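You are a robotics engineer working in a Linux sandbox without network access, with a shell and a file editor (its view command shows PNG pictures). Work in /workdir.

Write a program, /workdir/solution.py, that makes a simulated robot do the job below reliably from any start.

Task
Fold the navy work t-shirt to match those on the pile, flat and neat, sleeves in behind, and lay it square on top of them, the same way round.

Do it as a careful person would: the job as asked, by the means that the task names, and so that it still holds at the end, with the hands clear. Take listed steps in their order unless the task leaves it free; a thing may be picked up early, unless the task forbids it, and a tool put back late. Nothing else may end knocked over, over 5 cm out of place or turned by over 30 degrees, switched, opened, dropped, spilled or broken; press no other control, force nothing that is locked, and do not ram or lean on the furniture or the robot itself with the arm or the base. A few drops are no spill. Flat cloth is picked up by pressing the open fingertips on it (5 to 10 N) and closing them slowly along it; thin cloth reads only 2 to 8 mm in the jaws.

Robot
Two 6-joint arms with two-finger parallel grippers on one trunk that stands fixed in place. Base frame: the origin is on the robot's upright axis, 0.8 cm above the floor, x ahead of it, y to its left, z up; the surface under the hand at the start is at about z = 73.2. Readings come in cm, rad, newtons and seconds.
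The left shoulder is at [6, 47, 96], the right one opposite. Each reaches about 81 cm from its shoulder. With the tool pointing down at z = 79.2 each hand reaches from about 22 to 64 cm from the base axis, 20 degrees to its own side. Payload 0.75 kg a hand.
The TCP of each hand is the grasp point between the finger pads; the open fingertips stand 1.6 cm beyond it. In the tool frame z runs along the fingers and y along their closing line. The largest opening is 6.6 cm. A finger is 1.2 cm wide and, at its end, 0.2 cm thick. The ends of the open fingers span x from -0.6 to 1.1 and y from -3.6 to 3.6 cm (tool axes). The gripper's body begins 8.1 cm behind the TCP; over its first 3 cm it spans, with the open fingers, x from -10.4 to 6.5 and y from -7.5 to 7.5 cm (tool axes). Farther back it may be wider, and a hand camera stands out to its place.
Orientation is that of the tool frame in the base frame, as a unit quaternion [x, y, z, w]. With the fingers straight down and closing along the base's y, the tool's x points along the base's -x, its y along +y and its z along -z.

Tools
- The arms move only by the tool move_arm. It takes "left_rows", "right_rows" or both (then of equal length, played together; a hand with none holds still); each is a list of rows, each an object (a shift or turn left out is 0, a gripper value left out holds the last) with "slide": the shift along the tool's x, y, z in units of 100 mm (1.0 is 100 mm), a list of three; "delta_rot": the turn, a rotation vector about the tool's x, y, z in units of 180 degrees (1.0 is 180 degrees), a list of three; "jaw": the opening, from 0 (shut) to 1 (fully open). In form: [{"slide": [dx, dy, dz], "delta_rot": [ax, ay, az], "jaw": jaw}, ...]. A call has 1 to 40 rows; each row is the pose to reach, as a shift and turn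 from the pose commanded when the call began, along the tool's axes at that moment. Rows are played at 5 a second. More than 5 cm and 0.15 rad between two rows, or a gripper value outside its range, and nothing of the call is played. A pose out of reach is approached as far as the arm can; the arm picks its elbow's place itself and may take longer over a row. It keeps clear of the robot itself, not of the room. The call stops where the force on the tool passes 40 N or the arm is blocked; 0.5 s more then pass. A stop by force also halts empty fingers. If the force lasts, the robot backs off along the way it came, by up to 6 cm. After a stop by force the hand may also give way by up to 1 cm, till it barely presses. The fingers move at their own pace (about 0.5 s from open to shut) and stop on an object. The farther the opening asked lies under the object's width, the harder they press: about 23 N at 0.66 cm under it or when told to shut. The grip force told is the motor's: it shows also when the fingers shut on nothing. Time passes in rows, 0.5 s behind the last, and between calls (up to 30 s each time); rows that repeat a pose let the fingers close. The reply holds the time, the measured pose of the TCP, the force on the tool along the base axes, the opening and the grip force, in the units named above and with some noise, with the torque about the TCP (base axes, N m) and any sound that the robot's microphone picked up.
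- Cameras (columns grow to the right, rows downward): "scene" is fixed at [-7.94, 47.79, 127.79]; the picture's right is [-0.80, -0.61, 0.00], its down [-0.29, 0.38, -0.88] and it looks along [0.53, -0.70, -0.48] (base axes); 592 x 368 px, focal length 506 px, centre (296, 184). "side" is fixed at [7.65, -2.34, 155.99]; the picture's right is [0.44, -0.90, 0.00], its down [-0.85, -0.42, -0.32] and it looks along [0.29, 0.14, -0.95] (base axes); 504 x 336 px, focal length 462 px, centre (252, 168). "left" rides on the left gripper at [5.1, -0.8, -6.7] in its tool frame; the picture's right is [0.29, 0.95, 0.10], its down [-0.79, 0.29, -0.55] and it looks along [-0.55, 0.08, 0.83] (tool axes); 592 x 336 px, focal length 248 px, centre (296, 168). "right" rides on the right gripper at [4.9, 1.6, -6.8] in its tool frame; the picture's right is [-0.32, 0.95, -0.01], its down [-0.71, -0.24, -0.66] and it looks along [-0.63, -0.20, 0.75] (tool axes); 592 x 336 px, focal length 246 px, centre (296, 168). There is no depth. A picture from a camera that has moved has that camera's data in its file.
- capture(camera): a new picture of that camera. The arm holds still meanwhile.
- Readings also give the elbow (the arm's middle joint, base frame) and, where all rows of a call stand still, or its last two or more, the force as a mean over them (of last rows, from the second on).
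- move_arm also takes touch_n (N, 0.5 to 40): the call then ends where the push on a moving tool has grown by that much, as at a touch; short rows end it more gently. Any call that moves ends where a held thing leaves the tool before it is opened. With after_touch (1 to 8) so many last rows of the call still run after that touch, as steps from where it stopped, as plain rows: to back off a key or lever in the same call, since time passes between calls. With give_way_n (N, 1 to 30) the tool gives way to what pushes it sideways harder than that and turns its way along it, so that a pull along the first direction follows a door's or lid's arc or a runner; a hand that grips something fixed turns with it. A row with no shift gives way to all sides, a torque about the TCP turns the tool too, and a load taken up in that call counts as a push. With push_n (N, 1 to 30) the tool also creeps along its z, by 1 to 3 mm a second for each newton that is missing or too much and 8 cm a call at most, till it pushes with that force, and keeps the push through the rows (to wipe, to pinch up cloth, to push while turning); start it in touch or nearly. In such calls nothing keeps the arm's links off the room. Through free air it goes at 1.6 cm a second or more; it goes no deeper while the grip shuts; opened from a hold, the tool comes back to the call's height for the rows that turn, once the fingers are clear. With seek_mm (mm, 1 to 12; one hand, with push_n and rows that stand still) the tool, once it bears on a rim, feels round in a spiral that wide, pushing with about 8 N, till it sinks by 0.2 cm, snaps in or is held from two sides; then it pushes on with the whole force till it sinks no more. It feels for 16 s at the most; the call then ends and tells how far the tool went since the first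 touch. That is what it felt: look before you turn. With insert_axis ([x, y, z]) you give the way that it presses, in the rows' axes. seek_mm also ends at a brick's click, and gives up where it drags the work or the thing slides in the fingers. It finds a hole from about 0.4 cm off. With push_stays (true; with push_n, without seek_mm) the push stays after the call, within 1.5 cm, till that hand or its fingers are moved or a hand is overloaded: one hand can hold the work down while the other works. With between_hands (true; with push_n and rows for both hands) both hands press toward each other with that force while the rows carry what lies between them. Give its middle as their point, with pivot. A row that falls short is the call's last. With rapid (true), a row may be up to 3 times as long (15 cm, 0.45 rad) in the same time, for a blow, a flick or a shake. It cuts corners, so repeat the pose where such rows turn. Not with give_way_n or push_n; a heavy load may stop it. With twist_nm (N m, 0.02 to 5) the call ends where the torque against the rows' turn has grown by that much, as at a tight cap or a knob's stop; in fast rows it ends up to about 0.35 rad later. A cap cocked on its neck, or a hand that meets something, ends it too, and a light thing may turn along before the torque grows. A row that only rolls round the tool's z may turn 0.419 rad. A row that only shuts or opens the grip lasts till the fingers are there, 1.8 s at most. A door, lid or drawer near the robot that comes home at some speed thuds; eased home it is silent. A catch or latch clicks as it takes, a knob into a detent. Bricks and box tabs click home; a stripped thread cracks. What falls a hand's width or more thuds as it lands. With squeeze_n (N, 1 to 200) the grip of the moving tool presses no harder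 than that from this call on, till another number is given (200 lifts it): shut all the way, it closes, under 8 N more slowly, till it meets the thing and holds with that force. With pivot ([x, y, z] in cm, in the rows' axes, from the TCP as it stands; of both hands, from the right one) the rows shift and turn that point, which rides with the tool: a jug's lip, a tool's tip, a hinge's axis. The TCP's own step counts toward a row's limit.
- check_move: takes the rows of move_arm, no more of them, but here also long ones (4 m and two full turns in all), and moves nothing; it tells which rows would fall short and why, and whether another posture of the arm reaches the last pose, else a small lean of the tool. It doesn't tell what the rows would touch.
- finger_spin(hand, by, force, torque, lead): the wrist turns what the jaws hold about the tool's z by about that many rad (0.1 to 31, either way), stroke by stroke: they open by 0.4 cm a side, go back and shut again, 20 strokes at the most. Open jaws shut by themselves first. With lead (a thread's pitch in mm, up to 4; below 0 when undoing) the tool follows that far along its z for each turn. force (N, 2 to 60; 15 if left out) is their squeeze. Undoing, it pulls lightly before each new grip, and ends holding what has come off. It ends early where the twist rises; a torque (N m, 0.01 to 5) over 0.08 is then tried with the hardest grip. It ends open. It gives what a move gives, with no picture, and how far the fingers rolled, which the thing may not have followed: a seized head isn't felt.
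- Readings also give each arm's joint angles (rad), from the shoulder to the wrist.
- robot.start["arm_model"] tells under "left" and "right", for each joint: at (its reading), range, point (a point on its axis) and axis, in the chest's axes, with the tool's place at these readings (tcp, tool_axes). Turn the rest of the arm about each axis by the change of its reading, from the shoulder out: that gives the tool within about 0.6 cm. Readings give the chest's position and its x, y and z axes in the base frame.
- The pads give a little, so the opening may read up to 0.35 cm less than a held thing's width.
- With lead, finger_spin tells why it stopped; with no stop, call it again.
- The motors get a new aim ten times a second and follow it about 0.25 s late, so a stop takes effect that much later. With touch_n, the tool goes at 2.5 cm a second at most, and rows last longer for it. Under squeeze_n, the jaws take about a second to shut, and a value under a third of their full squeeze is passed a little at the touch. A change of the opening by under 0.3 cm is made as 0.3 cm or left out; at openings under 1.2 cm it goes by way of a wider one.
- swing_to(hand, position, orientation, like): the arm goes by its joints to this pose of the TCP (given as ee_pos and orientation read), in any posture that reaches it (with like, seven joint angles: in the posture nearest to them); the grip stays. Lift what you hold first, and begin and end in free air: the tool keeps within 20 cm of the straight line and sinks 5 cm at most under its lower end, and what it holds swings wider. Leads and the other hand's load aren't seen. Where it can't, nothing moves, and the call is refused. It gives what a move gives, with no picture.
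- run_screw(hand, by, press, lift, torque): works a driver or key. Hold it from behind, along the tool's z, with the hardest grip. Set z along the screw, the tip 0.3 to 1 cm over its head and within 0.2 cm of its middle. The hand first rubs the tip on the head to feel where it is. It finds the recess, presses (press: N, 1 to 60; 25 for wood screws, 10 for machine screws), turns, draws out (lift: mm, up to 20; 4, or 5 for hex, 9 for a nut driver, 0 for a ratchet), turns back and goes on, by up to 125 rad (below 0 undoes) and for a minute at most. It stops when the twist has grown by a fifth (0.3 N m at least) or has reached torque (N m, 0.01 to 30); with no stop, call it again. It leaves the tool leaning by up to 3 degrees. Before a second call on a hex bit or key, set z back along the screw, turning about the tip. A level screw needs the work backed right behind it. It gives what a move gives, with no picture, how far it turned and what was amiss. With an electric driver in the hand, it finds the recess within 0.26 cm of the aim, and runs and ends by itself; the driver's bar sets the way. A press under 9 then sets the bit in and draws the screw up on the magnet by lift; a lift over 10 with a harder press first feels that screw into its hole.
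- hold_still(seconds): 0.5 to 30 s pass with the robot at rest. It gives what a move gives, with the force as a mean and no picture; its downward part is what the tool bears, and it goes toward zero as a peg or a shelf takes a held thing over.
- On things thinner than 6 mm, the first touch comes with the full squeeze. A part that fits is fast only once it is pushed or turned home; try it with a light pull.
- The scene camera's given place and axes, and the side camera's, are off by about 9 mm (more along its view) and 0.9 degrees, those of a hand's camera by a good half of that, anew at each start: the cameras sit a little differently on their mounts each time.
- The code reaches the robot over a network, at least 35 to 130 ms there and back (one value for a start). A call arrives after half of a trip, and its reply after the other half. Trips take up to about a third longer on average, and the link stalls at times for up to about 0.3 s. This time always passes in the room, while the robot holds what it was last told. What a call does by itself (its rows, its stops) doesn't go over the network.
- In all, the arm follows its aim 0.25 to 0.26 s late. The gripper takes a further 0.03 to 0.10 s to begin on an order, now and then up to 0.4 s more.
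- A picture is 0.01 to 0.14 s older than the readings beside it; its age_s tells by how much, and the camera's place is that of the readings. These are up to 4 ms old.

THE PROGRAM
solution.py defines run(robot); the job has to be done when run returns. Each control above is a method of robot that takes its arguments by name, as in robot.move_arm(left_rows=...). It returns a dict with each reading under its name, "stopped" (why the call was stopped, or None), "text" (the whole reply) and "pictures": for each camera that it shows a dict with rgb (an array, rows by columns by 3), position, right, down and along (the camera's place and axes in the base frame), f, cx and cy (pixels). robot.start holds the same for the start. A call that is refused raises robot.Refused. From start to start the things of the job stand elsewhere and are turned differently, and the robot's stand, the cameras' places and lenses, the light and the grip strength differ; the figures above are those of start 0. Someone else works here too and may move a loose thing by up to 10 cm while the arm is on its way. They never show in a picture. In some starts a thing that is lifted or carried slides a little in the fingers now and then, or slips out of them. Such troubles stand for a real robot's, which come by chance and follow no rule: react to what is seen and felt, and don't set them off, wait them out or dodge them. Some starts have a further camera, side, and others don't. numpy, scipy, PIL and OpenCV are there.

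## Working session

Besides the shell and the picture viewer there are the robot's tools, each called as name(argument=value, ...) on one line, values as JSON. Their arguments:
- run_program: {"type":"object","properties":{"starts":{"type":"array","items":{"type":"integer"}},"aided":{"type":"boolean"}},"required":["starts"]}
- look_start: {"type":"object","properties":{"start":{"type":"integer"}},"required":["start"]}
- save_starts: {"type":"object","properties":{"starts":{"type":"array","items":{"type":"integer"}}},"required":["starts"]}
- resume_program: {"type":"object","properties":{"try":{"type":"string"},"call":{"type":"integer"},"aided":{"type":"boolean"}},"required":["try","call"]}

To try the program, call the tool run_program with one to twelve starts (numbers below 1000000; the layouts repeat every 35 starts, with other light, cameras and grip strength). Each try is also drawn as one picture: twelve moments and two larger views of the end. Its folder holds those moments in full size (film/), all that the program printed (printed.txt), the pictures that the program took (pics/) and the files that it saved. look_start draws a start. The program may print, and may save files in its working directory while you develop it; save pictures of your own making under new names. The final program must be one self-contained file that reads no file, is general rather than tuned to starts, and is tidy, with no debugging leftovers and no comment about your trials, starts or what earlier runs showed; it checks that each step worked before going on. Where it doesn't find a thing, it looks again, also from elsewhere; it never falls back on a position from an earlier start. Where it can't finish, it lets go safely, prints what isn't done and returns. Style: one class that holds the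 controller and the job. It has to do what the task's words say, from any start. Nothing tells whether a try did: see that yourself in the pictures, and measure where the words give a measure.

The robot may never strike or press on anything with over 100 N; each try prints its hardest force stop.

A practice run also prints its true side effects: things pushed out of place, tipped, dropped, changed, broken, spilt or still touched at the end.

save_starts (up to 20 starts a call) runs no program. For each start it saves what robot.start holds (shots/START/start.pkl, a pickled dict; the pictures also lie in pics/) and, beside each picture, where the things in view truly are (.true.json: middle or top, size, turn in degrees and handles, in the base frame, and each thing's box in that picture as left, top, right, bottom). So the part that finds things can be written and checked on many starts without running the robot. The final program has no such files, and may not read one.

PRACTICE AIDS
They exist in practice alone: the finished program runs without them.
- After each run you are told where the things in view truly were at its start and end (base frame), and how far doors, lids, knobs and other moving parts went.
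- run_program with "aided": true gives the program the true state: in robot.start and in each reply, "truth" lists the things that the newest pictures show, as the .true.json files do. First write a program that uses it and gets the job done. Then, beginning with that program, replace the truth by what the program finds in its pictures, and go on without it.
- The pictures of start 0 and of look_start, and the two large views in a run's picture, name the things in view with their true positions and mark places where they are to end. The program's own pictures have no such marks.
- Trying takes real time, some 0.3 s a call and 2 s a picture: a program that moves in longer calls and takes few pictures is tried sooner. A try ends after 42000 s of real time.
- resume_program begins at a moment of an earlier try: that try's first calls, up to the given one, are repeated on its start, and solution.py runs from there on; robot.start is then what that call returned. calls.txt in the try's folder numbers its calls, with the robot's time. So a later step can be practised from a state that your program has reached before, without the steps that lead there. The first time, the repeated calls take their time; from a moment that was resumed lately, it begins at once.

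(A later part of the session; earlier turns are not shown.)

```bash
cd /workdir; ls; wc -l src/*
```

```text
__pycache__
dev
pics
runs
shots
solution.py
src
start0
tools
view
  130 src/1_head.py
  154 src/2_motion.py
  139 src/3_vision.py
  121 src/4_find.py
  164 src/5_job.py
   68 src/9_debug.py
    1 src/var.json
  777 total
```

```bash
cd /workdir; cat src/1_head.py src/2_motion.py
```

```text
"""Folds a crumpled t-shirt like those on the pile and lays it square on top of them.

Lengths are in cm and headings in degrees, in the base frame; heights count from the table top.
"""
import itertools

import cv2
import numpy as np
from scipy import ndimage
from scipy.optimize import least_squares
from scipy.spatial.transform import Rotation

# The robot: arm lengths, the beam that carries the arms, and points round a gripper (tool axes, from the finger tips).
HANDS = ('left', 'right')
SIDE = {'left': 1, 'right': -1}
SHOULDER = {'left': np.array([6., 47., 96.]), 'right': np.array([6., -47., 96.])}
UPPER, FORE, WRIST, TIP, ELBOW_OFFSET, REACH = 30.59, 30.0, 19.98, 1.6, 0.197, 59.2
BEAM_X, BEAM_Z = 18.2, 87.2
HULL = np.array([*itertools.product((-10.4, -2, 6.5), (-7.5, 0, 7.5), (-9.7, -12.7)),
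                 *itertools.product((-4, 4), (-4, 4), (-17, -21.6))])
UP = np.array([0., 0., 1.])

# Likely size of the errors that calibration finds. Arm: joint zeros, joint give, camera mount. Fixed camera: its pose.
ARM_DOUBT = np.r_[np.radians([.5, .5, .7, 2.5, 1.5, 3, .4, .4, 1.5, 1, .4, .4, .4]), .3, .3, .3]
FIXED_DOUBT = np.diag([.01, .01, .01, .8, .8, .8])
ERRORS = {'left': slice(0, 16), 'right': slice(16, 32), 'scene': slice(32, 38), 'side': slice(38, 44)}

# The chart, a view of the table from straight above: its columns run along x, its rows along y.
CELL, ORIGIN, CHART = 0.2, np.array([6., -80.]), (440, 750)

# The shirt, lying flat.
HEM, LENGTH, COLLAR = 46.5, 69., 14.


class Setback(Exception):
    """A step has not worked."""


def unit(v):
    return np.asarray(v, float) / max(np.linalg.norm(v), 1e-9)


def heading(angle):
    return np.array([np.cos(np.radians(angle)), np.sin(np.radians(angle))])


def bearing(v):
    return np.degrees(np.arctan2(v[1], v[0]))


def wrap(angle):
    return (angle + 180) % 360 - 180


def offset(point, angle, ahead, left=0.):
    """The place so far ahead and to the left of point, for someone who faces along angle."""
    return np.asarray(point[:2], float) + ahead * heading(angle) + left * heading(angle + 90)


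def disk(radius):
    size = 2 * int(round(radius / CELL)) + 1
    return cv2.getStructuringElement(cv2.MORPH_ELLIPSE, (size, size))


def places(mask):
    """Where the set cells of a chart lie."""
    return ORIGIN + CELL * np.argwhere(mask)[:, ::-1]


def sample(chart, points):
    """What a chart holds at these places."""
    cells = np.clip(np.rint((np.asarray(points) - ORIGIN) / CELL).astype(int), 0, np.array(CHART) - 1)
    return chart[cells[..., 1], cells[..., 0]]


def attitude(yaw, lean=0., toward=0.):
    """Tool axes: fingers down, turned by yaw, then leaned with the tips toward a bearing."""
    lean, toward = np.radians(lean), np.radians(toward)
    tilt = np.stack([lean * np.sin(toward), -lean * np.cos(toward), 0 * lean * toward], -1)
    turn = Rotation.from_rotvec(tilt) * Rotation.from_euler('z', yaw, degrees=True)
    return turn.as_matrix() @ np.diag([-1., 1., -1.])


def arm_shape(hand, tip, along):
    """For tools that point along these ways: wrist from the shoulder, upper arm's angle from upright, forearm's way."""
    wrist = tip - (WRIST + TIP) * along - SHOULDER[hand]
    span, out = np.linalg.norm(wrist, axis=1), np.hypot(wrist[:, 0], wrist[:, 1])
    bend = np.arccos(np.clip((span ** 2 - UPPER ** 2 - FORE ** 2) / (2 * UPPER * FORE), -1, 1))
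    upper = np.arctan2(out, wrist[:, 2]) - np.arctan2(FORE * np.sin(bend), UPPER + FORE * np.cos(bend))
    return wrist, upper, np.c_[(np.sin(upper + bend) / out)[:, None] * wrist[:, :2], np.cos(upper + bend)]


def strain(hand, tip, axes, floor):
    """How far each attitude is from being usable with the finger tips at tip; 0 where it is."""
    wrist, upper, fore = arm_shape(hand, tip, axes[:, :, 2])
    pitch = np.arccos(np.clip((fore * axes[:, :, 2]).sum(1), -1, 1))
    hull = tip + np.einsum('nij,kj->nki', axes, HULL)
    beam = np.minimum(BEAM_X - hull[..., 0], BEAM_Z - hull[..., 2]).max(1)
    over = [np.linalg.norm(wrist, axis=1) - REACH, 20 * (upper - ELBOW_OFFSET - 1.17), 10 * (pitch - 2.08), beam,
            floor + 2.0 - hull[..., 2].min(1)]
    return np.maximum(over, 0).sum(0)


def posture(hand, tip, yaw, floor, level=False):
    """The least leaning attitude that reaches tip, and its strain. level keeps both fingers equally high."""
    if level:
        lean = np.arange(-40., 48.)
        toward, cost = np.full(len(lean), float(yaw)), abs(lean)
    else:
        lean, side = (g.ravel() for g in np.meshgrid(np.arange(0., 110., 2.), np.arange(-180., 180., 15.)))
        toward, cost = bearing(tip - SHOULDER[hand]) + side, lean * (1 + abs(side) / 300)
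    axes = attitude(yaw, lean, toward)
    bad = strain(hand, tip, axes, floor)
    best = np.argmin(1e4 * bad + cost)
    return axes[best], bad[best]


def levers(hand, tip, axes, point):
    """How each of an arm's errors turns (rows 0 to 2) and shifts (rows 3 to 5) a point that rides on its tool."""
    (wrist,), _, (fore,) = arm_shape(hand, tip, axes[None, :, 2])
    across = unit(np.cross(UP, wrist))
    pitch = np.cross(fore, axes[:, 2])
    pitch = unit(pitch * np.sign(pitch @ across) + 0.05 * across)
    hinges = np.array([UP, across, across, fore, pitch, axes[:, 2]])
    pivots = SHOULDER[hand] + np.array([0 * UP, 0 * UP, wrist - FORE * fore, wrist, wrist, wrist])
    joints = np.hstack([hinges, np.cross(hinges, point - pivots)]).T
    load = np.cross(hinges, tip - pivots)[:, 2] / [1, 50, 40, 10, 10, 1]
    return np.hstack([joints, (joints * load)[:, 1:5], np.kron(np.eye(2), axes)]) * ARM_DOUBT


class ShirtFolder:
    """The controller and the job."""

    def __init__(self, robot):
        self.robot = robot
        self.state = dict(robot.start)
        self.errors = np.zeros(ERRORS['side'].stop)
        self.sent = {h: self.reading(h) for h in HANDS}
        self.aim = dict(self.sent)
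        self.yaw = dict.fromkeys(HANDS, 0.)
        self.table = 74.
        self.edge = self.size = self.badge_to_fold = self.height = self.home = self.pile = None

    # ---------------------------------------------------------------- moving

    def reading(self, hand):
        """The finger tips and the tool's axes as the motors tell them."""
        axes = Rotation.from_quat(self.state[hand + '_orientation']).as_matrix()
        return np.array(self.state[hand + '_ee_pos']) + TIP * axes[:, 2], axes

    def amend(self, hand, pose, sign):
        """Turns a pose as read into the true one (sign 1), or a true one into what to ask for (sign -1)."""
        tip, axes = pose
        change = sign * levers(hand, tip, axes, tip)[:, :10] @ self.errors[ERRORS[hand]][:10]
        return tip + change[3:], Rotation.from_rotvec(change[:3]).as_matrix() @ axes

    def tip(self, hand):
        return self.amend(hand, self.reading(hand), 1)[0]

    def lag(self, hand):
        return self.aim[hand][0] - self.tip(hand)

    def holds(self, hand):
        return 0.08 < self.state[hand + '_gripper_width'] < 2

    def reaches(self, hand, place, height, yaw, level=False):
        return posture(hand, np.r_[place, self.table + height], yaw, self.table, level)[1] == 0

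    def swing(self, hand, tip, axes, yaw):
        """Takes an empty hand through free air to a pose."""
        pose = self.amend(hand, (np.array(tip, float), axes), -1)
        self.state.update(self.robot.swing_to(hand=hand, position=(pose[0] - TIP * pose[1][:, 2]).tolist(),
                                              orientation=Rotation.from_matrix(pose[1]).as_quat().tolist()))
        self.sent[hand], self.aim[hand], self.yaw[hand] = pose, (np.array(tip, float), axes), yaw
        self.arrived([hand])

    def arrived(self, hands):
        """Raises a setback if the last move has ended early."""
        self.rep('move', hands)  #D
        why = self.state['stopped'] or next((k for k in self.state if 'out of reach' in k), None)
        if why:
            self.state = {k: v for k, v in self.state.items() if 'out of reach' not in k}
            for hand in hands:
                self.sent[hand] = self.reading(hand)
                self.aim[hand] = self.amend(hand, self.sent[hand], 1)
            raise Setback(f'a move ended early ({why})')

    def glide(self, goals, step=4.5, jaw=None, hold=0, **options):
        """Moves along straight lines, step a row. goals: for each hand equally many (finger tips, tool axes)."""
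        paths = {h: [self.sent[h]] for h in goals}
        for poses in zip(*goals.values()):
            ends = {h: self.amend(h, pose, -1) for h, pose in zip(goals, poses)}
            moves = {h: (tip - paths[h][-1][0], Rotation.from_matrix(axes @ paths[h][-1][1].T).as_rotvec())
                     for h, (tip, axes) in ends.items()}
            count = 1 + int(max(max(np.linalg.norm(shift) / step, np.linalg.norm(turn) / 0.14) - 0.02
                                for shift, turn in moves.values()))
            for h, (shift, turn) in moves.items():
                tip, axes = paths[h][-1]
                paths[h] += [(tip + t * shift, Rotation.from_rotvec(t * turn).as_matrix() @ axes)
                             for t in np.arange(1, count + 1) / count]
        paths = {h: path[1:] + path[-1:] * hold for h, path in paths.items()}
        self.aim.update({h: poses[-1] for h, poses in goals.items()})
        grip = {} if jaw is None else {'jaw': float(jaw)}
        for first in range(0, max(map(len, paths.values())), 40):
            rows = {}
            for h, path in paths.items():
                (tip0, axes0), part = self.sent[h], path[first:first + 40]
                rows[h + '_rows'] = [
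                    {'slide': (axes0.T @ (tip - tip0 - TIP * (axes - axes0)[:, 2]) / 10).tolist(),
                     'delta_rot': (Rotation.from_matrix(axes0.T @ axes).as_rotvec() / np.pi).tolist(), **grip}
                    for tip, axes in part]
            self.state.update(self.robot.move_arm(**rows, **options))
            self.sent.update({h: path[:first + 40][-1] for h, path in paths.items()})
            self.arrived(list(goals))

    def go(self, ways, step=4.5, **options):
        """ways: for each hand equally many (x, y, height[, yaw]). The tools lean only as far as they must."""
        at = {h: np.r_[self.aim[h][0], self.yaw[h]] for h in ways}
        goals = {h: [] for h in ways}
        for points in zip(*ways.values()):
            ends = {h: np.r_[p, at[h][3]][:4] + [0, 0, self.table, 0] for h, p in zip(ways, points)}
            count = 1 + int(max(max(np.linalg.norm((ends[h] - at[h])[:3]) / (2 * step), abs(ends[h] - at[h])[3] / 45)
                                for h in ways))
            for h, t in itertools.product(ways, np.arange(1, count + 1) / count):
                *tip, yaw = at[h] + t * (ends[h] - at[h])
                goals[h].append((np.array(tip), posture(h, np.array(tip), yaw, self.table)[0]))
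                if (b := strain(h, np.array(tip), goals[h][-1][1][None], self.table)[0]) > 0: log('  !! strain', h, np.array(tip), b)  #D
            at = ends
        self.yaw.update({h: at[h][3] for h in ways})
        self.glide(goals, step, **options)

    def carry(self, ways, **options):
        """Moves the hands that hold the shirt, and checks that they still do."""
        self.go(ways, **options)
        if not all(map(self.holds, ways)):
            raise Setback('the shirt has slipped out of the fingers')

    def press(self, spots, height=0., jaw=0., level=True, force=5.):
        """Sets the finger tips down on what lies at about that height. spots: for each hand (place, yaw)."""
        poses = {}
        for h, (place, yaw) in spots.items():
            tip = np.r_[place, self.table + height]
            axes, bad = posture(h, tip, yaw, self.table + height, level)
            if bad > 0.8:
                raise Setback(f'the {h} hand cannot reach {np.round(place)}')
            poses[h] = (tip + UP * max(-1.1 * axes[2, 0], 0.6 * axes[2, 0]), axes)
        self.go({h: [(*place, height + 11, yaw)] for h, (place, yaw) in spots.items()}, jaw=jaw)
        self.glide({h: [(tip + 6 * UP, axes), (tip + 2 * UP, axes)] for h, (tip, axes) in poses.items()})
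        free = {h: self.state[h + '_force'][2] for h in spots}
        poses = {h: (tip + self.lag(h) * [0.7, 0.7, 0], axes) for h, (tip, axes) in poses.items()}
        self.glide({h: [(tip + d * UP, axes) for d in (1.6, 0.9, 0.15)] for h, (tip, axes) in poses.items()})
        for _ in range(10):
            lack = {h: force + free[h] - self.state[h + '_force'][2] for h in spots}
            deeper = {h: [(self.aim[h][0] - UP * (0.25 + min(f, 6) / 15), self.aim[h][1])]
                      for h, f in lack.items() if f > 0}
            if not deeper:
                return
            self.glide(deeper)
        raise Setback('the finger tips have met nothing')

    def pinch(self, spots, opening=0.55):
        """Pinches up flat cloth. spots: for each hand (place, yaw)."""
        self.press(spots, jaw=opening)
        self.glide({h: [self.aim[h]] for h in spots}, jaw=0, squeeze_n=60)
        if not all(map(self.holds, spots)):
            raise Setback('a pinch has caught no cloth')

    def let_go(self, ways, opening=0.45):
        """Opens the hands and lifts them off. ways: for each hand the level shift with which it leaves."""
        goals = {}
        for h, way in ways.items():
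            tip, axes = self.aim[h]
            end = tip + np.r_[2 * way, 10]
            goals[h] = [(tip, axes), (tip + np.r_[0.6 * way, 0.8], axes), (tip + np.r_[way, 2.5], axes),
                        (end, posture(h, end, self.yaw[h], self.table)[0])]
        self.glide(goals, jaw=opening)

    def feel(self, place, height):
        """The z of the surface at a place, by touch."""
        self.press({'right': (place, 0.)}, height + 0.6, jaw=0.2, level=False)
        z = self.tip('right')[2]
        self.go({'right': [(*place, 14)]})
        return z
```

```bash
cd /workdir; cat src/3_vision.py src/4_find.py
```

```text
    # ---------------------------------------------------------------- seeing

    def shoot(self, camera):
        """A picture, with how the robot's errors bear on the pose of its camera."""
        view = dict(self.robot.capture(camera=camera)['pictures'][camera])
        view['position'] = np.array(view['position'], float)
        view['levers'] = np.zeros((6, len(self.errors)))
        view['levers'][:, ERRORS[camera]] = (levers(camera, *self.reading(camera), view['position'])
                                             if camera in HANDS else FIXED_DOUBT)
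        self.keep(view, camera)  #D
        return view

    def look(self, spots, height=40.):
        """Pictures from above. spots: for each hand the place that it is to see."""
        goals = {}
        for h, spot in spots.items():
            way = np.asarray(spot, float) - SHOULDER[h][:2]
            for lean in (15., 10., 5., 0., -6., -12.):
                out = np.linalg.norm(way) + 5 - lean / 6 - height * np.tan(np.radians(24 - lean))
                tip = np.r_[offset(SHOULDER[h], bearing(way), np.clip(out, 26, 46)), self.table + height - 8]
                tip[0] = max(tip[0], 27)
                axes = attitude(bearing(way), lean, bearing(way) + 180)
                if strain(h, tip, axes[None], self.table)[0] == 0:
                    break
            goals[h], self.yaw[h] = [(tip, axes)], bearing(way)
        self.glide(goals, jaw=1, hold=1)
        return [self.shoot(h) for h in spots]

    def flatten(self, view, image, height):
        """Draws an image of a view onto the chart, as if all that it shows lay at that height."""
        change = view['levers'] @ self.errors
        axes = Rotation.from_rotvec(change[:3]).apply([view['right'], view['down'], view['along']])
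        lens = np.array([[view['f'], 0, view['cx']], [0, view['f'], view['cy']], [0, 0, 1]])
        plane = np.c_[[CELL, 0, 0], [0, CELL, 0], np.r_[ORIGIN, self.table + height] - view['position'] - change[3:]]
        return cv2.warpPerspective(image, lens @ axes @ plane, CHART, flags=cv2.INTER_LINEAR | cv2.WARP_INVERSE_MAP)

    def colours(self, view, height):
        """Charts of where one view shows navy cloth, and where something light: the table, or the print."""
        rgb = self.flatten(view, cv2.GaussianBlur(np.float32(view['rgb']), (0, 0), 0.7), height)
        some = rgb[::6, ::6].reshape(-1, 3)
        some = some[some.min(1) > 0]
        if len(some) < 50:
            return np.zeros((2, *rgb.shape[:2]), bool)
        white = np.median(some[some.min(1) >= np.percentile(some.min(1), 92)], 0)
        red, green, blue = cv2.split(rgb / white + np.float32(0.03))
        navy = np.uint8((blue > 1.3 * red) & (blue > 1.2 * green))
        navy = cv2.dilate(cv2.morphologyEx(navy, cv2.MORPH_OPEN, disk(CELL)), disk(CELL)) > 0
        return navy, green > 0.6

    def chart(self, views, height=0.4):
        """Charts of the cloth, of the bare table round it and of the light print on it, as the views agree on them."""
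        navy, light = np.any([self.colours(view, height) for view in views], 0)
        cloth = cv2.morphologyEx(np.uint8(navy), cv2.MORPH_CLOSE, disk(0.6)) > 0
        cloth = ndimage.binary_fill_holes(cloth & ~light)
        self.show(views, height, cloth, light)  #D
        return cloth, light & ~cloth, light & cloth

    def landmarks(self, view):
        """Marks on the cloth that can be found again in other views: chart places, rays as read, descriptions."""
        grey = np.log(self.flatten(view, np.float32(view['rgb']).mean(2), 3) + 12)
        grey = np.uint8(np.clip(128 + 170 * (grey - cv2.GaussianBlur(grey, (0, 0), 12)), 0, 255))
        near = cv2.morphologyEx(np.uint8(self.colours(view, 3)[0]), cv2.MORPH_CLOSE, np.ones((31, 31)))
        sift = cv2.SIFT_create(600, contrastThreshold=0.02)
        marks = {k.pt: cv2.KeyPoint(*k.pt, k.size, 0, k.response, k.octave)
                 for k in sift.detect(grey, cv2.dilate(near, disk(0.4)))}
        if len(marks) < 6:
            return None
        marks, looks = sift.compute(grey, list(marks.values()))
        spots = ORIGIN + CELL * np.array([k.pt for k in marks])
        rays = np.c_[spots, np.full(len(spots), self.table + 3)] - view['position']
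        return spots, rays / np.linalg.norm(rays, axis=1)[:, None], np.sqrt(looks / looks.sum(1)[:, None])

    def calibrate(self, views):
        """Finds the errors of arms and cameras, and a first table height, by making the views' rays meet."""
        self.errors[:] = 0
        found = [(i, marks) for i, marks in enumerate(map(self.landmarks, views)) if marks]
        pairs = []
        for (i, (spots_i, rays_i, looks_i)), (j, (spots_j, rays_j, looks_j)) in itertools.combinations(found, 2):
            unlike = np.sqrt(np.maximum(2 - 2 * looks_i @ looks_j.T, 0))
            unlike[np.linalg.norm(spots_i[:, None] - spots_j, axis=2) > 14] = 9
            match, (best, second) = unlike.argmin(1), np.sort(unlike, 1)[:, :2].T
            good = np.flatnonzero((best < np.minimum(0.78 * second, 0.5)) & (best == unlike.min(0)[match]))
            if len(good) >= 6:
                pairs += [(i, j, rays_i[k], rays_j[match[k]]) for k in good[::max(1, len(good) // 30)]]
        if len(pairs) < 200:
            return False
        i, j, rays_i, rays_j = map(np.array, zip(*pairs))
        effects, cameras = np.array([v['levers'] for v in views]), np.array([v['position'] for v in views])

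        def meet(errors):
            change = effects @ errors
            turns, eyes = Rotation.from_rotvec(change[:, :3]), cameras + change[:, 3:]
            a, b, base = turns[i].apply(rays_i), turns[j].apply(rays_j), eyes[j] - eyes[i]
            normal, off_a, off_b = np.cross(a, b), np.cross(base, a), np.cross(base, b)
            miss = (normal * base).sum(1) / np.sqrt((off_a ** 2 + off_b ** 2).sum(1))
            return miss, eyes[i, 2] + a[:, 2] * (off_b * normal).sum(1) / (normal ** 2).sum(1)

        def costs(errors, scale):
            miss = meet(errors)[0] / scale
            return np.r_[np.sign(miss) * np.sqrt(2 * np.log1p(miss ** 2 / 2)), errors]

        for scale in (0.05, 0.015, 0.004):
            self.errors = least_squares(costs, self.errors, args=(scale,), max_nfev=25).x
        miss, z = meet(self.errors)
        self.table = np.percentile(z[abs(miss) < 0.005], 10) - 0.6
        self.aim = {h: self.amend(h, self.sent[h], 1) for h in HANDS}
        log('calibrated', len(miss), 'inliers %.2f' % np.mean(abs(miss) < 0.008), 'z', np.percentile(z[abs(miss) < 0.005], [5, 10, 50]))  #D
        return np.mean(abs(miss) < 0.008) > 0.75

    @staticmethod
    def outline(mask):
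        """The border of the largest patch of a chart, counterclockwise, a point each CELL."""
        contours = cv2.findContours(np.uint8(mask), cv2.RETR_EXTERNAL, cv2.CHAIN_APPROX_NONE)[0]
        border = max(contours, key=cv2.contourArea, default=())
        if len(border) < 200:
            raise Setback('the cloth is not in sight')
        line = ORIGIN + CELL * border[::1 if cv2.contourArea(border, True) > 0 else -1, 0]
        line = ndimage.gaussian_filter1d(line, 1, axis=0, mode='wrap')
        run = np.r_[0, np.cumsum(np.linalg.norm(np.diff(line, axis=0), axis=1))]
        return np.transpose([np.interp(np.arange(0, run[-1], CELL), run, c) for c in line.T])

    @staticmethod
    def corners(line, bare, least):
        """The indices at which an outline turns outward by at least that angle, with bare table round it."""
        span = int(1.6 / CELL)
        before, after = line - np.roll(line, span, 0), np.roll(line, -span, 0) - line
        turn = wrap(bearing(after.T) - bearing(before.T))
        peaks = np.flatnonzero((turn > least) & (turn == ndimage.maximum_filter1d(turn, 2 * span, mode='wrap')))
        clear = sample(cv2.dilate(np.uint8(bare), disk(0.8)), line)
        return [k for k in peaks if clear.take(range(k - span, k + span), mode='wrap').mean() > 0.85]

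    @staticmethod
    def patches(cloth):
        """The separate things in a chart of cloth, also where they touch, the largest first."""
        cores, count = ndimage.label(ndimage.distance_transform_edt(cloth) > 9 / CELL)
        gap, nearest = ndimage.distance_transform_edt(cores == 0, return_indices=True)
        owner = cores[tuple(nearest)] * (cloth & (gap < 25 / CELL))
        return sorted((owner == k + 1 for k in range(count)), key=np.sum, reverse=True)

    # ---------------------------------------------------------------- finding

    def find_edge(self, views):
        """The table's near edge, as x over y."""
        cloth, bare, _ = self.chart(views, 0)
        top = cv2.morphologyEx(np.uint8(cloth | bare), cv2.MORPH_CLOSE, disk(1))
        line = self.outline(cv2.morphologyEx(top, cv2.MORPH_OPEN, disk(3)))
        ys = [y for y in range(-40, 41, 2) if np.any(abs(line[:, 1] - y) < 0.5)]
        near = np.float32([(line[abs(line[:, 1] - y) < 0.5, 0].min(), y) for y in ys])
        dx, dy, x, y = cv2.fitLine(near, cv2.DIST_L1, 0, 0.01, 0.01).ravel()
        return np.poly1d([dx / dy, x - y * dx / dy])

    @staticmethod
    def badge(marks):
        """The middle of the largest solid patch of print, if there is one."""
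        labels, count = ndimage.label(cv2.morphologyEx(np.uint8(marks), cv2.MORPH_OPEN, disk(1.6)))
        return places(max((labels == k + 1 for k in range(count)), key=np.sum)).mean(0) if count else None

    def measure_pile(self, views):
        """Finds the pile, the printed patch that is all but a rectangle, and takes its measures."""
        cloth, _, marks = self.chart(views, 2.5)
        for patch in self.patches(cloth):
            points, badge = places(patch), self.badge(marks & patch)
            middle, size, angle = cv2.minAreaRect(np.float32(points))
            if badge is None or len(points) * CELL ** 2 < 0.82 * np.prod(size) or not 1.1 < max(size) / min(size) < 1.6:
                continue
            angle += 90 * (size[0] < size[1])
            angle += 180 * ((points.mean(0) - middle) @ heading(angle) > 0)
            band = abs((points - middle) @ heading(angle)) < 10
            self.size = np.array([max(size), band.sum() * CELL ** 2 / 20])
            self.badge_to_fold = (badge - middle) @ heading(angle) + max(size) / 2
            self.pile = np.array(middle), wrap(angle)
            log('pile', self.pile, self.size, self.badge_to_fold)  #D
            return True
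        return False

    def match_pile(self, views, middle, angle):
        """The pose, near the given one, at which the pile's rectangle fits the pictures best, and how well it fits."""
        cloth, bare, _ = self.chart(views, 2.5)
        t = np.linspace(-0.85, 0.85, 12)
        rim = np.concatenate([np.c_[t, 0 * t + s][:, ::d] for s in (-1, 1) for d in (1, -1)])
        outward = np.trunc(rim)
        rim = rim * self.size / 2
        collar = outward[:, 0] > 0
        inner = np.r_[rim - outward * np.where(collar, 4.5, 0.6)[:, None], rim * 0.5]
        outer = rim + outward * 0.6
        cloth, bare = (cv2.GaussianBlur(np.float32(m), (0, 0), 2) for m in (cloth, bare))
        for step, count in ((0.8, 18), (0.15, 8)):
            grid = middle + step * np.array(list(itertools.product(range(-count, count + 1), repeat=2)))
            fits = []
            for a in angle + 2 * step * np.arange(-count, count + 1):
                turn = np.array([heading(a), heading(a + 90)])
                inside, outside = grid[:, None] + inner @ turn, grid[:, None] + outer @ turn
                score = sample(bare, outside).mean(1) + sample(cloth - 2 * bare, inside).mean(1) - 1
                fits.append((score.max(), a, grid[score.argmax()]))
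            fit, angle, middle = max(fits, key=lambda f: f[0])
        self.dots([offset(middle, angle, *(self.size / 2 * s)) for s in ((1, 1), (1, -1), (-1, -1), (-1, 1))], closed=True)  #D
        return middle, angle, fit

    def hem_corners(self, views):
        """The two sharp corners of the heap that lie most toward the robot, well apart: for each hand its own."""
        cloth, bare, _ = self.chart(views)
        heaps = [patch for patch in self.patches(cloth) if not sample(patch, self.pile[0])]
        line = self.outline(heaps[0] if heaps else 0 * cloth)
        corners = line[self.corners(line, bare, 60)]
        self.dots(corners, (0, 255, 255))  #D
        pairs = [(a, b) for a, b in itertools.permutations(corners, 2)
                 if HEM / 2 < np.linalg.norm(a - b) < HEM + 2 and abs(bearing(a - b) - 90) < 70]
        if not pairs:
            raise Setback('the corners of the hem are not in sight')
        return dict(zip(HANDS, min(pairs, key=lambda pair: sum(p[0] - self.edge(p[1]) for p in pair))))

    def fold_line(self, views, neck, corner):
        """On the shirt laid face up: where the left fold line meets shoulder and hem. neck and corner are guesses."""
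        cloth, bare, _ = self.chart(views)
        line = self.outline(cloth)
        corners = self.corners(line, bare, 30)
        self.dots(line[corners], (0, 255, 255))  #D
        tips = [(a, b) for a, b in itertools.permutations(corners, 2)
                if abs(np.linalg.norm(line[a] - line[b]) - COLLAR) < 2.5 and abs(bearing(line[a] - line[b]) - 100) < 30
                and np.linalg.norm((line[a] + line[b]) / 2 - neck) < 12]
        hems = [k for k in corners if np.linalg.norm(line[k] - corner) < 12]
        if not tips or not hems:
            raise Setback('collar and hem are not both in sight')

        def hollow(pair):
            a, b = pair
            between = line.take(range(a, a + (b - a) % len(line)), 0, mode='wrap')
            return np.median((between - line[a]) @ heading(bearing(line[a] - line[b]) - 90))

        a, b = max(tips, key=hollow)
        if not 0.7 < hollow((a, b)) < 5:
            raise Setback('the collar is not in sight')
        seam = line.take(range(a, a - int(14 / CELL), -1), 0, mode='wrap')
        k = np.argmax(np.linalg.norm(seam - line[a], axis=1) > (self.size[1] - COLLAR) / 2 + var('sh', 0.9))
        shoulder = offset(seam[k], bearing(seam[k + 8] - seam[k - 8]), 0, -1.7)
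        end = max(hems, key=lambda k: line[k] @ heading(55))
        hem = line.take(range(end, end - int(20 / CELL), -1), 0, mode='wrap')
        k = np.argmax(np.linalg.norm(hem - line[end], axis=1) > (HEM - self.size[1]) / 2 + var('hm', 0.))
        hem = offset(hem[k], bearing(hem[k + 15] - hem[k - 15]), 0, -1.7)
        self.dots([line[a], line[b], line[end], shoulder, hem])  #D
        log('fold line', line[a], line[b], hollow((a, b)), line[end], shoulder, hem)  #D
        return shoulder, hem

    def measure_strip(self, views, middle):
        """On the shirt with its sides folded in: the near and the far end of the line for the last fold."""
        cloth, _, marks = self.chart(views, 0.8)
        x, y = ORIGIN[:, None, None] + CELL * np.indices(cloth.shape)[::-1]
        badge = self.badge(marks & (abs(x - middle[0]) < 16) & (abs(y - middle[1] + self.badge_to_fold) < 16))
        if badge is None:
            raise Setback('the print is not on top')
        line = self.outline(cloth & (abs(y - badge[1] - self.badge_to_fold) < 12))
        line = line[abs(line[:, 1] - badge[1] - self.badge_to_fold) < 11]
        near, far = (np.poly1d(np.polyfit(*line[side * (line[:, 0] - badge[0]) > 0].T[::-1], 1)) for side in (-1, 1))
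        angle = -np.degrees(np.arctan((near[1] + far[1]) / 2))
        centre = offset(badge, angle, 0, self.badge_to_fold + var('fold', 1.5))
        ends = [offset(centre, angle, (edge(centre[1]) - centre[0]) * heading(angle)[0]) for edge in (near, far)]
        self.dots([badge, *ends])  #D
        log('strip', badge, ends, 'angle %.1f width %.1f taper %.1f off %.1f' % (angle, np.linalg.norm(ends[1] - ends[0]), 30 * (far[1] - near[1]), centre[0] - np.mean(ends, 0)[0]))  #D
        return ends
```

```bash
cd /workdir; cat src/5_job.py src/9_debug.py; cat tools/build.sh
```

```text
    # ---------------------------------------------------------------- the job

    def survey(self):
        """Looks over the table from many sides, calibrates on that, and measures table and pile."""
        self.mark('survey')  #D
        views = []
        for hand in HANDS:
            self.swing(hand, (30, 45 * SIDE[hand], 113.4), attitude(0.), 0.)
            views.append(self.shoot(hand))
        fixed = [self.shoot(camera) for camera in ('scene', 'side') if camera in self.robot.start['pictures']]
        for hand in HANDS:
            for x, y, z, yaw, lean in ((35, 35, 116.4, -45., 0.), (42, 30, 114.4, -90., 0.), (42, 20, 104.4, -90., 15.),
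                                       (34, 12, 104.4, 0., 15.), (39.5, 8, 93.5, 0., 20.), (41.5, 40, 108.4, 0., 15.)):
                yaw *= SIDE[hand]
                self.swing(hand, (x, y * SIDE[hand], z), attitude(yaw, lean, yaw + 180), yaw)
                views.append(self.shoot(hand))
        if not self.calibrate(views + fixed):
            raise Setback('the pictures do not fit together')
        self.edge = self.find_edge(views)
        if not self.measure_pile(views[1:2] + views[-6:]):
            raise Setback('the pile is not in sight')
        cloth, bare, _ = self.chart(views)
        self.heap = places(self.patches(cloth)[0]).mean(0)
        free = places(cv2.erode(np.uint8(bare), disk(3.5)))
        spot = free[np.linalg.norm(free - (36, -22), axis=1).argmin()]
        top = self.feel(offset(self.pile[0], self.pile[1], -8), 4)
        self.table = self.feel(spot, 0)
        self.height = top - self.table
        log('table', self.table, 'height', self.height, 'edge', self.edge.c, 'heap', self.heap); self.truth()  #D

    def spread(self):
        """Lifts the shirt by the corners of its hem, and lays it face up with the collar toward the robot."""
        self.mark('spread')  #D
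        corners = self.hem_corners(self.look({h: self.heap + (-8, 14 * SIDE[h]) for h in HANDS}))
        log('corners', corners); self.truth()  #D
        yaw = bearing(corners['left'] - corners['right']) - 90
        self.pinch({h: (offset(corners[h], yaw, 1.0, -0.3 * SIDE[h]), yaw) for h in HANDS}, 0.6)
        neck, axis = np.array([max(30., self.edge(0) + 6), -7.]), 12.

        def both(points, half):
            return {h: [(*offset(neck, axis, ahead, half * SIDE[h]), max(z, self.height + 2.5) if h == 'right' else z,
                         axis) for ahead, z in points] for h in HANDS}

        self.carry(both([(5, 35), (0, 70), (-7, 72)], HEM / 2 - 1), hold=2)
        self.spy()  #D
        self.carry(both([(-3, 69), (13, 58), (31, 41), (12, 24), (36, 2), (37, 1.2)], HEM / 2 - 1.5), step=3.5)
        self.let_go({h: np.array([0.5, 0.5 * SIDE[h]]) for h in HANDS})
        return neck, offset(neck, axis, 37, HEM / 2)

    def fold_sides(self, neck, corner):
        """Hangs the shirt from one fold line, and lays it down out and back, so that both sides end up beneath."""
        self.mark('sides')  #D
        views = self.look({'left': corner + (-8, -6), 'right': neck + (4, 4)})
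        self.spy(); self.truth()  #D
        shoulder, hem = self.fold_line(views, neck, corner)
        self.pinch({'left': (hem, 5.), 'right': (shoulder, 20.)})
        span = LENGTH - var('span', 6.5)
        end = np.array([max(32.5, self.edge(45) + 2), var('mid', 16.) - 31 + span / 2])
        start = (shoulder + hem) / 2
        stages = ((0.2, 46, 25, 18), (0.6, span - 4.5, 58, 42), (1, span, 90, 57))
        self.carry({h: [(*offset(start + t * (end - start), angle, SIDE[h] * gap / 2), z, angle)
                        for t, gap, angle, z in stages] for h in HANDS}, hold=3)
        self.spy()  #D
        turn = self.size[1] + var('turn', 1.7)

        def both(points):
            return {h: [(*offset(end, 0, ahead, SIDE[h] * span / 2), z) for ahead, z in points] for h in HANDS}

        self.carry(both([(2.5, 54), (turn + 2, turn)]), step=3.5)
        self.carry(both([(turn - 3, turn - 2), (1.5, 2.5), (0, 1.2)]), step=3)
        self.let_go({h: np.array([0, 0.7 * SIDE[h]]) for h in HANDS})
        return end + (self.size[1] / 2 - 1, 0)

    def find_pile(self, middle, angle):
        """Looks where the pile is, starting from where it should be."""
        views = []
        for ahead in (-7, 3):
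            views += self.look({'right': offset(middle, angle, ahead, -2)}, 44)
            middle, angle, fit = self.match_pile(views, middle, angle)
            log('pile', middle, '%.1f fit %.2f' % (angle, fit)); self.truth()  #D
            if fit > 0.2:
                self.pile = middle, angle
                return views
        raise Setback('the pile is not in sight')

    def turned_by(self, grip, goal):
        """The pile's heading once its point grip has been slid straight to goal."""
        lever, angle = grip - self.pile[0], self.pile[1]
        for shift in [(goal - grip) / 12] * 12:
            turn = np.degrees((lever[0] * shift[1] - lever[1] * shift[0]) / (self.size @ self.size / 10 + lever @ lever))
            lever, angle = offset((0, 0), turn, *lever), angle + turn
        return angle

    def slide_pile(self, middle, angle):
        """Slides the pile to a pose with the finger tips on its top, at the point that also turns it as wanted."""
        grips = itertools.product(np.linspace(-0.3, 0.3, 13) * self.size[0], np.linspace(-0.35, 0.25, 7) * self.size[1])
        ways = [(offset(*self.pile, *grip), offset(middle, angle, *grip)) for grip in grips]
        grip, goal = min(ways, key=lambda way: abs(self.turned_by(*way) - angle)
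                         + 0.1 * np.linalg.norm(way[1] - SHOULDER['right'][:2]))
        log('slide', grip, goal, self.turned_by(grip, goal))  #D
        self.press({'right': (grip, 0.)}, self.height, jaw=0.2, level=False)
        self.go({'right': [(*(goal + unit(goal - grip)), self.aim['right'][0][2] - self.table)]}, step=2.5)
        self.go({'right': [(*goal, self.height + 10)]})

    def stack(self, middle):
        """Lifts the shirt by its middle, so that it hangs doubled, and lays it on the pile, collar first."""
        self.mark('strip')  #D
        views = self.look({'left': middle + (0, 2), 'right': middle + (0, -22)})
        self.spy(); self.truth()  #D
        near, far = self.measure_strip(views, middle)
        self.mark('fetch')  #D
        self.find_pile(*self.pile)
        self.home = self.pile
        dock = np.array(var('dock', (49., -24.))), 22.
        self.slide_pile(*dock)
        self.find_pile(*dock)
        self.mark('stack')  #D
        views = self.look({'left': middle + (0, 2), 'right': middle + (0, -22)})
        self.spy(); self.truth()  #D
        try:
            near, far = self.measure_strip(views, middle)
        except Setback as e:
            log(e)
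        axis, inset = bearing(far - near), var('inset', 1.6)
        spots = {'left': offset(far, axis, -inset), 'right': offset(near, axis, inset + 0.3)}
        skew = next((a for a in np.arange(0., 60., 3.) if self.reaches('right', spots['right'], 0, axis + a, True)), 60.)
        log('skew', skew)  #D
        skews = {'left': -12., 'right': skew}
        self.pinch({h: (spots[h], axis + skews[h]) for h in HANDS})
        half = np.linalg.norm(spots['left'] - spots['right']) / 2 + var('taut', 0.8)

        def both(points):
            return {h: [(*offset(place, angle, half * SIDE[h]), z, angle + skews[h]) for place, z, angle in points]
                    for h in HANDS}

        (centre, angle), length = self.pile, self.size[0]
        start, hang = (spots['left'] + spots['right']) / 2, self.height + length + 1
        fold = offset(centre, angle, -length / 2 + 1)
        over = offset(fold, angle, length + 2)
        self.carry(both([(start, 8, axis), (start + (0, -2), hang - 2, axis),
                         ((start + over) / 2, hang + 3, (axis + angle + 90) / 2), (over, hang + 2, angle + 90)]),
                   step=3.5, hold=3)
        self.spy('side', 'scene', 'left', 'right'); self.truth()  #D
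        self.carry(both([(offset(fold, angle, ahead), z, angle + 90) for ahead, z in
                         ((length + 1, hang - 1), (length - 3, hang - 4), (1, self.height + 4), (-1, self.height + 2.5))]),
                   step=2.5)
        self.spy()  #D
        self.let_go({h: offset((0, 0), angle, -0.4, 0.6 * SIDE[h]) for h in HANDS})
        self.mark('check')  #D
        self.go({'left': [(38, 10, 25, 0)]})
        self.find_pile(*self.pile)
        self.chart(self.look({'right': offset(*self.pile, 8), 'left': offset(*self.pile, 0, 10)}), 5); self.spy(); self.truth()  #D

    def run(self):
        try:
            self.survey()
            self.stack(self.fold_sides(*self.spread()))
        except (Setback, self.robot.Refused) as trouble:
            print(f'Not done: {trouble}')
            log('TROUBLE', trouble); self.spy('side', 'left', 'right')  #D


def run(robot):
    ShirtFolder(robot).run()


import os, pickle, time, traceback, json
np.set_printoptions(precision=2, suppress=True, linewidth=160)
LIVE = '/runs/' in os.getcwd() or 'mock' in os.getcwd()
LOG = open('log.txt', 'w') if LIVE else None
def log(*a): print(*a, file=LOG, flush=True)
START = int(os.getcwd().split('start')[-1].split('_')[0]) if 'start' in os.getcwd() else -1
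_V = json.load(open('/workdir/src/var.json')) if os.path.exists('/workdir/src/var.json') else {}
VAR = {**_V.get('all', {}), **_V.get(str(START), {})}
def var(name, default): return VAR.get(name, default)


class Tap:
    def __init__(s, robot): s.r = robot; s.start = robot.start; s.Refused = robot.Refused; s.n = 0; s.things = {}; s.see(robot.start)
    def see(s, r):
        for t in sorted(r.get('truth') or [], key=lambda t: t.get('centre', [0, 0, 0])[2]): s.things[t['name'][:4]] = t
    def __getattr__(s, k):
        def f(**kw):
            r = getattr(s.r, k)(**kw); s.n += 1; s.see(r); return r
        return f


class Debug(ShirtFolder):
    def __init__(s, robot):
        s.t0 = time.time(); s.views = []; s.nshow = 0; s.stage = ''; s.im = None; s.out = ''
        super().__init__(Tap(robot))
    def mark(s, name):
        s.stage = name; log(f'=== {name} t={s.state["time_s"]:.1f} real={time.time()-s.t0:.0f} #{s.robot.n}')
        if var('stop', '') == name: raise KeyboardInterrupt
    def rep(s, what, hands):
        o = f"[{time.time()-s.t0:5.0f} t={s.state['time_s']:.1f} #{s.robot.n}] {s.state['stopped'] or ''}"
        for h in hands:
            o += f" | {h[0]} {(s.tip(h)-s.table*UP).round(1)} e={(-s.lag(h)).round(1)} ln={np.degrees(np.arccos(min(1,-s.aim[h][1][2,2]))):.0f} F={np.round(s.state[h+'_force']).astype(int)} w={s.state[h+'_gripper_width']}"
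        log(' '.join(o.split()))
    def keep(s, view, cam):
        view.update(cam=cam, n=s.robot.n, stage=s.stage, things=dict(s.robot.things))
        os.makedirs('v', exist_ok=True)
        pickle.dump(dict(view={k: v for k, v in view.items() if k != 'rgb'}, me={k: v for k, v in vars(s).items() if k not in ('robot', 'state', 'views', 'im')}), open(f'v/{s.robot.n:03d}_{cam}.pkl', 'wb'))
    def spy(s, *cams):
        for c in cams or ('side',):
            if c in s.robot.start['pictures']: s.shoot(c)
    def truth(s):
        t = s.robot.things.get('navy', {}); p = s.robot.things.get('fold', {})
        log('truth', {k: t[k] for k in t if k not in ('name', 'box')}, 'pile', p.get('centre'), p.get('yaw', -90) + 90)
    def show(s, views, height, cloth, light):
        S = W = 0
        for v in views[-4:]:
            im = s.flatten(v, np.float32(v['rgb']), height); n, l = s.colours(v, height)
            if l.sum() < 50: continue
            w = (n | l) / (1 + (((np.indices(n.shape)[::-1].transpose(1, 2, 0) * CELL + ORIGIN - v['position'][:2]) ** 2).sum(2) / 200)) ** 6 + 1e-9 * (im.sum(2) > 0)
            S = S + im / np.median(im[l][::9], 0) * w[..., None]; W = W + w
        im = np.uint8(255 * np.clip(1.5 * S / (W + 1e-20)[..., None], 0, 1))[..., ::-1].copy()
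        im[cloth & ~ndimage.binary_erosion(cloth)] = (0, 200, 0)
        s.im = im; s.nshow += 1; s.dots([])
    def dots(s, pts, colour=(0, 0, 255), closed=False):
        P = [tuple(np.rint((np.asarray(p)[:2] - ORIGIN) / CELL).astype(int).tolist()) for p in pts]
        if closed: cv2.polylines(s.im, [np.array(P)], True, colour, 1)
        else:
            for p in P: cv2.circle(s.im, p, 2, colour, -1)
        cv2.imwrite(f'{s.out}c{s.nshow:02d}_{s.stage}.png', s.im.transpose(1, 0, 2)[::-1, ::-1])


def run(robot):
    job = Debug(robot); log('VAR', VAR)
    try: job.run()
    except KeyboardInterrupt: pass
    except Exception: log(traceback.format_exc()); raise
#!/bin/bash
# build.sh [final]
cd /workdir
if [ "$1" = final ]; then cat src/[1-8]_*.py | grep -v '#D$' > solution.py; else cat src/[1-9]_*.py > solution.py; fi
cat src/[1-9]_*.py > /workdir/tools/dbg.py
python3 -m py_compile solution.py
```

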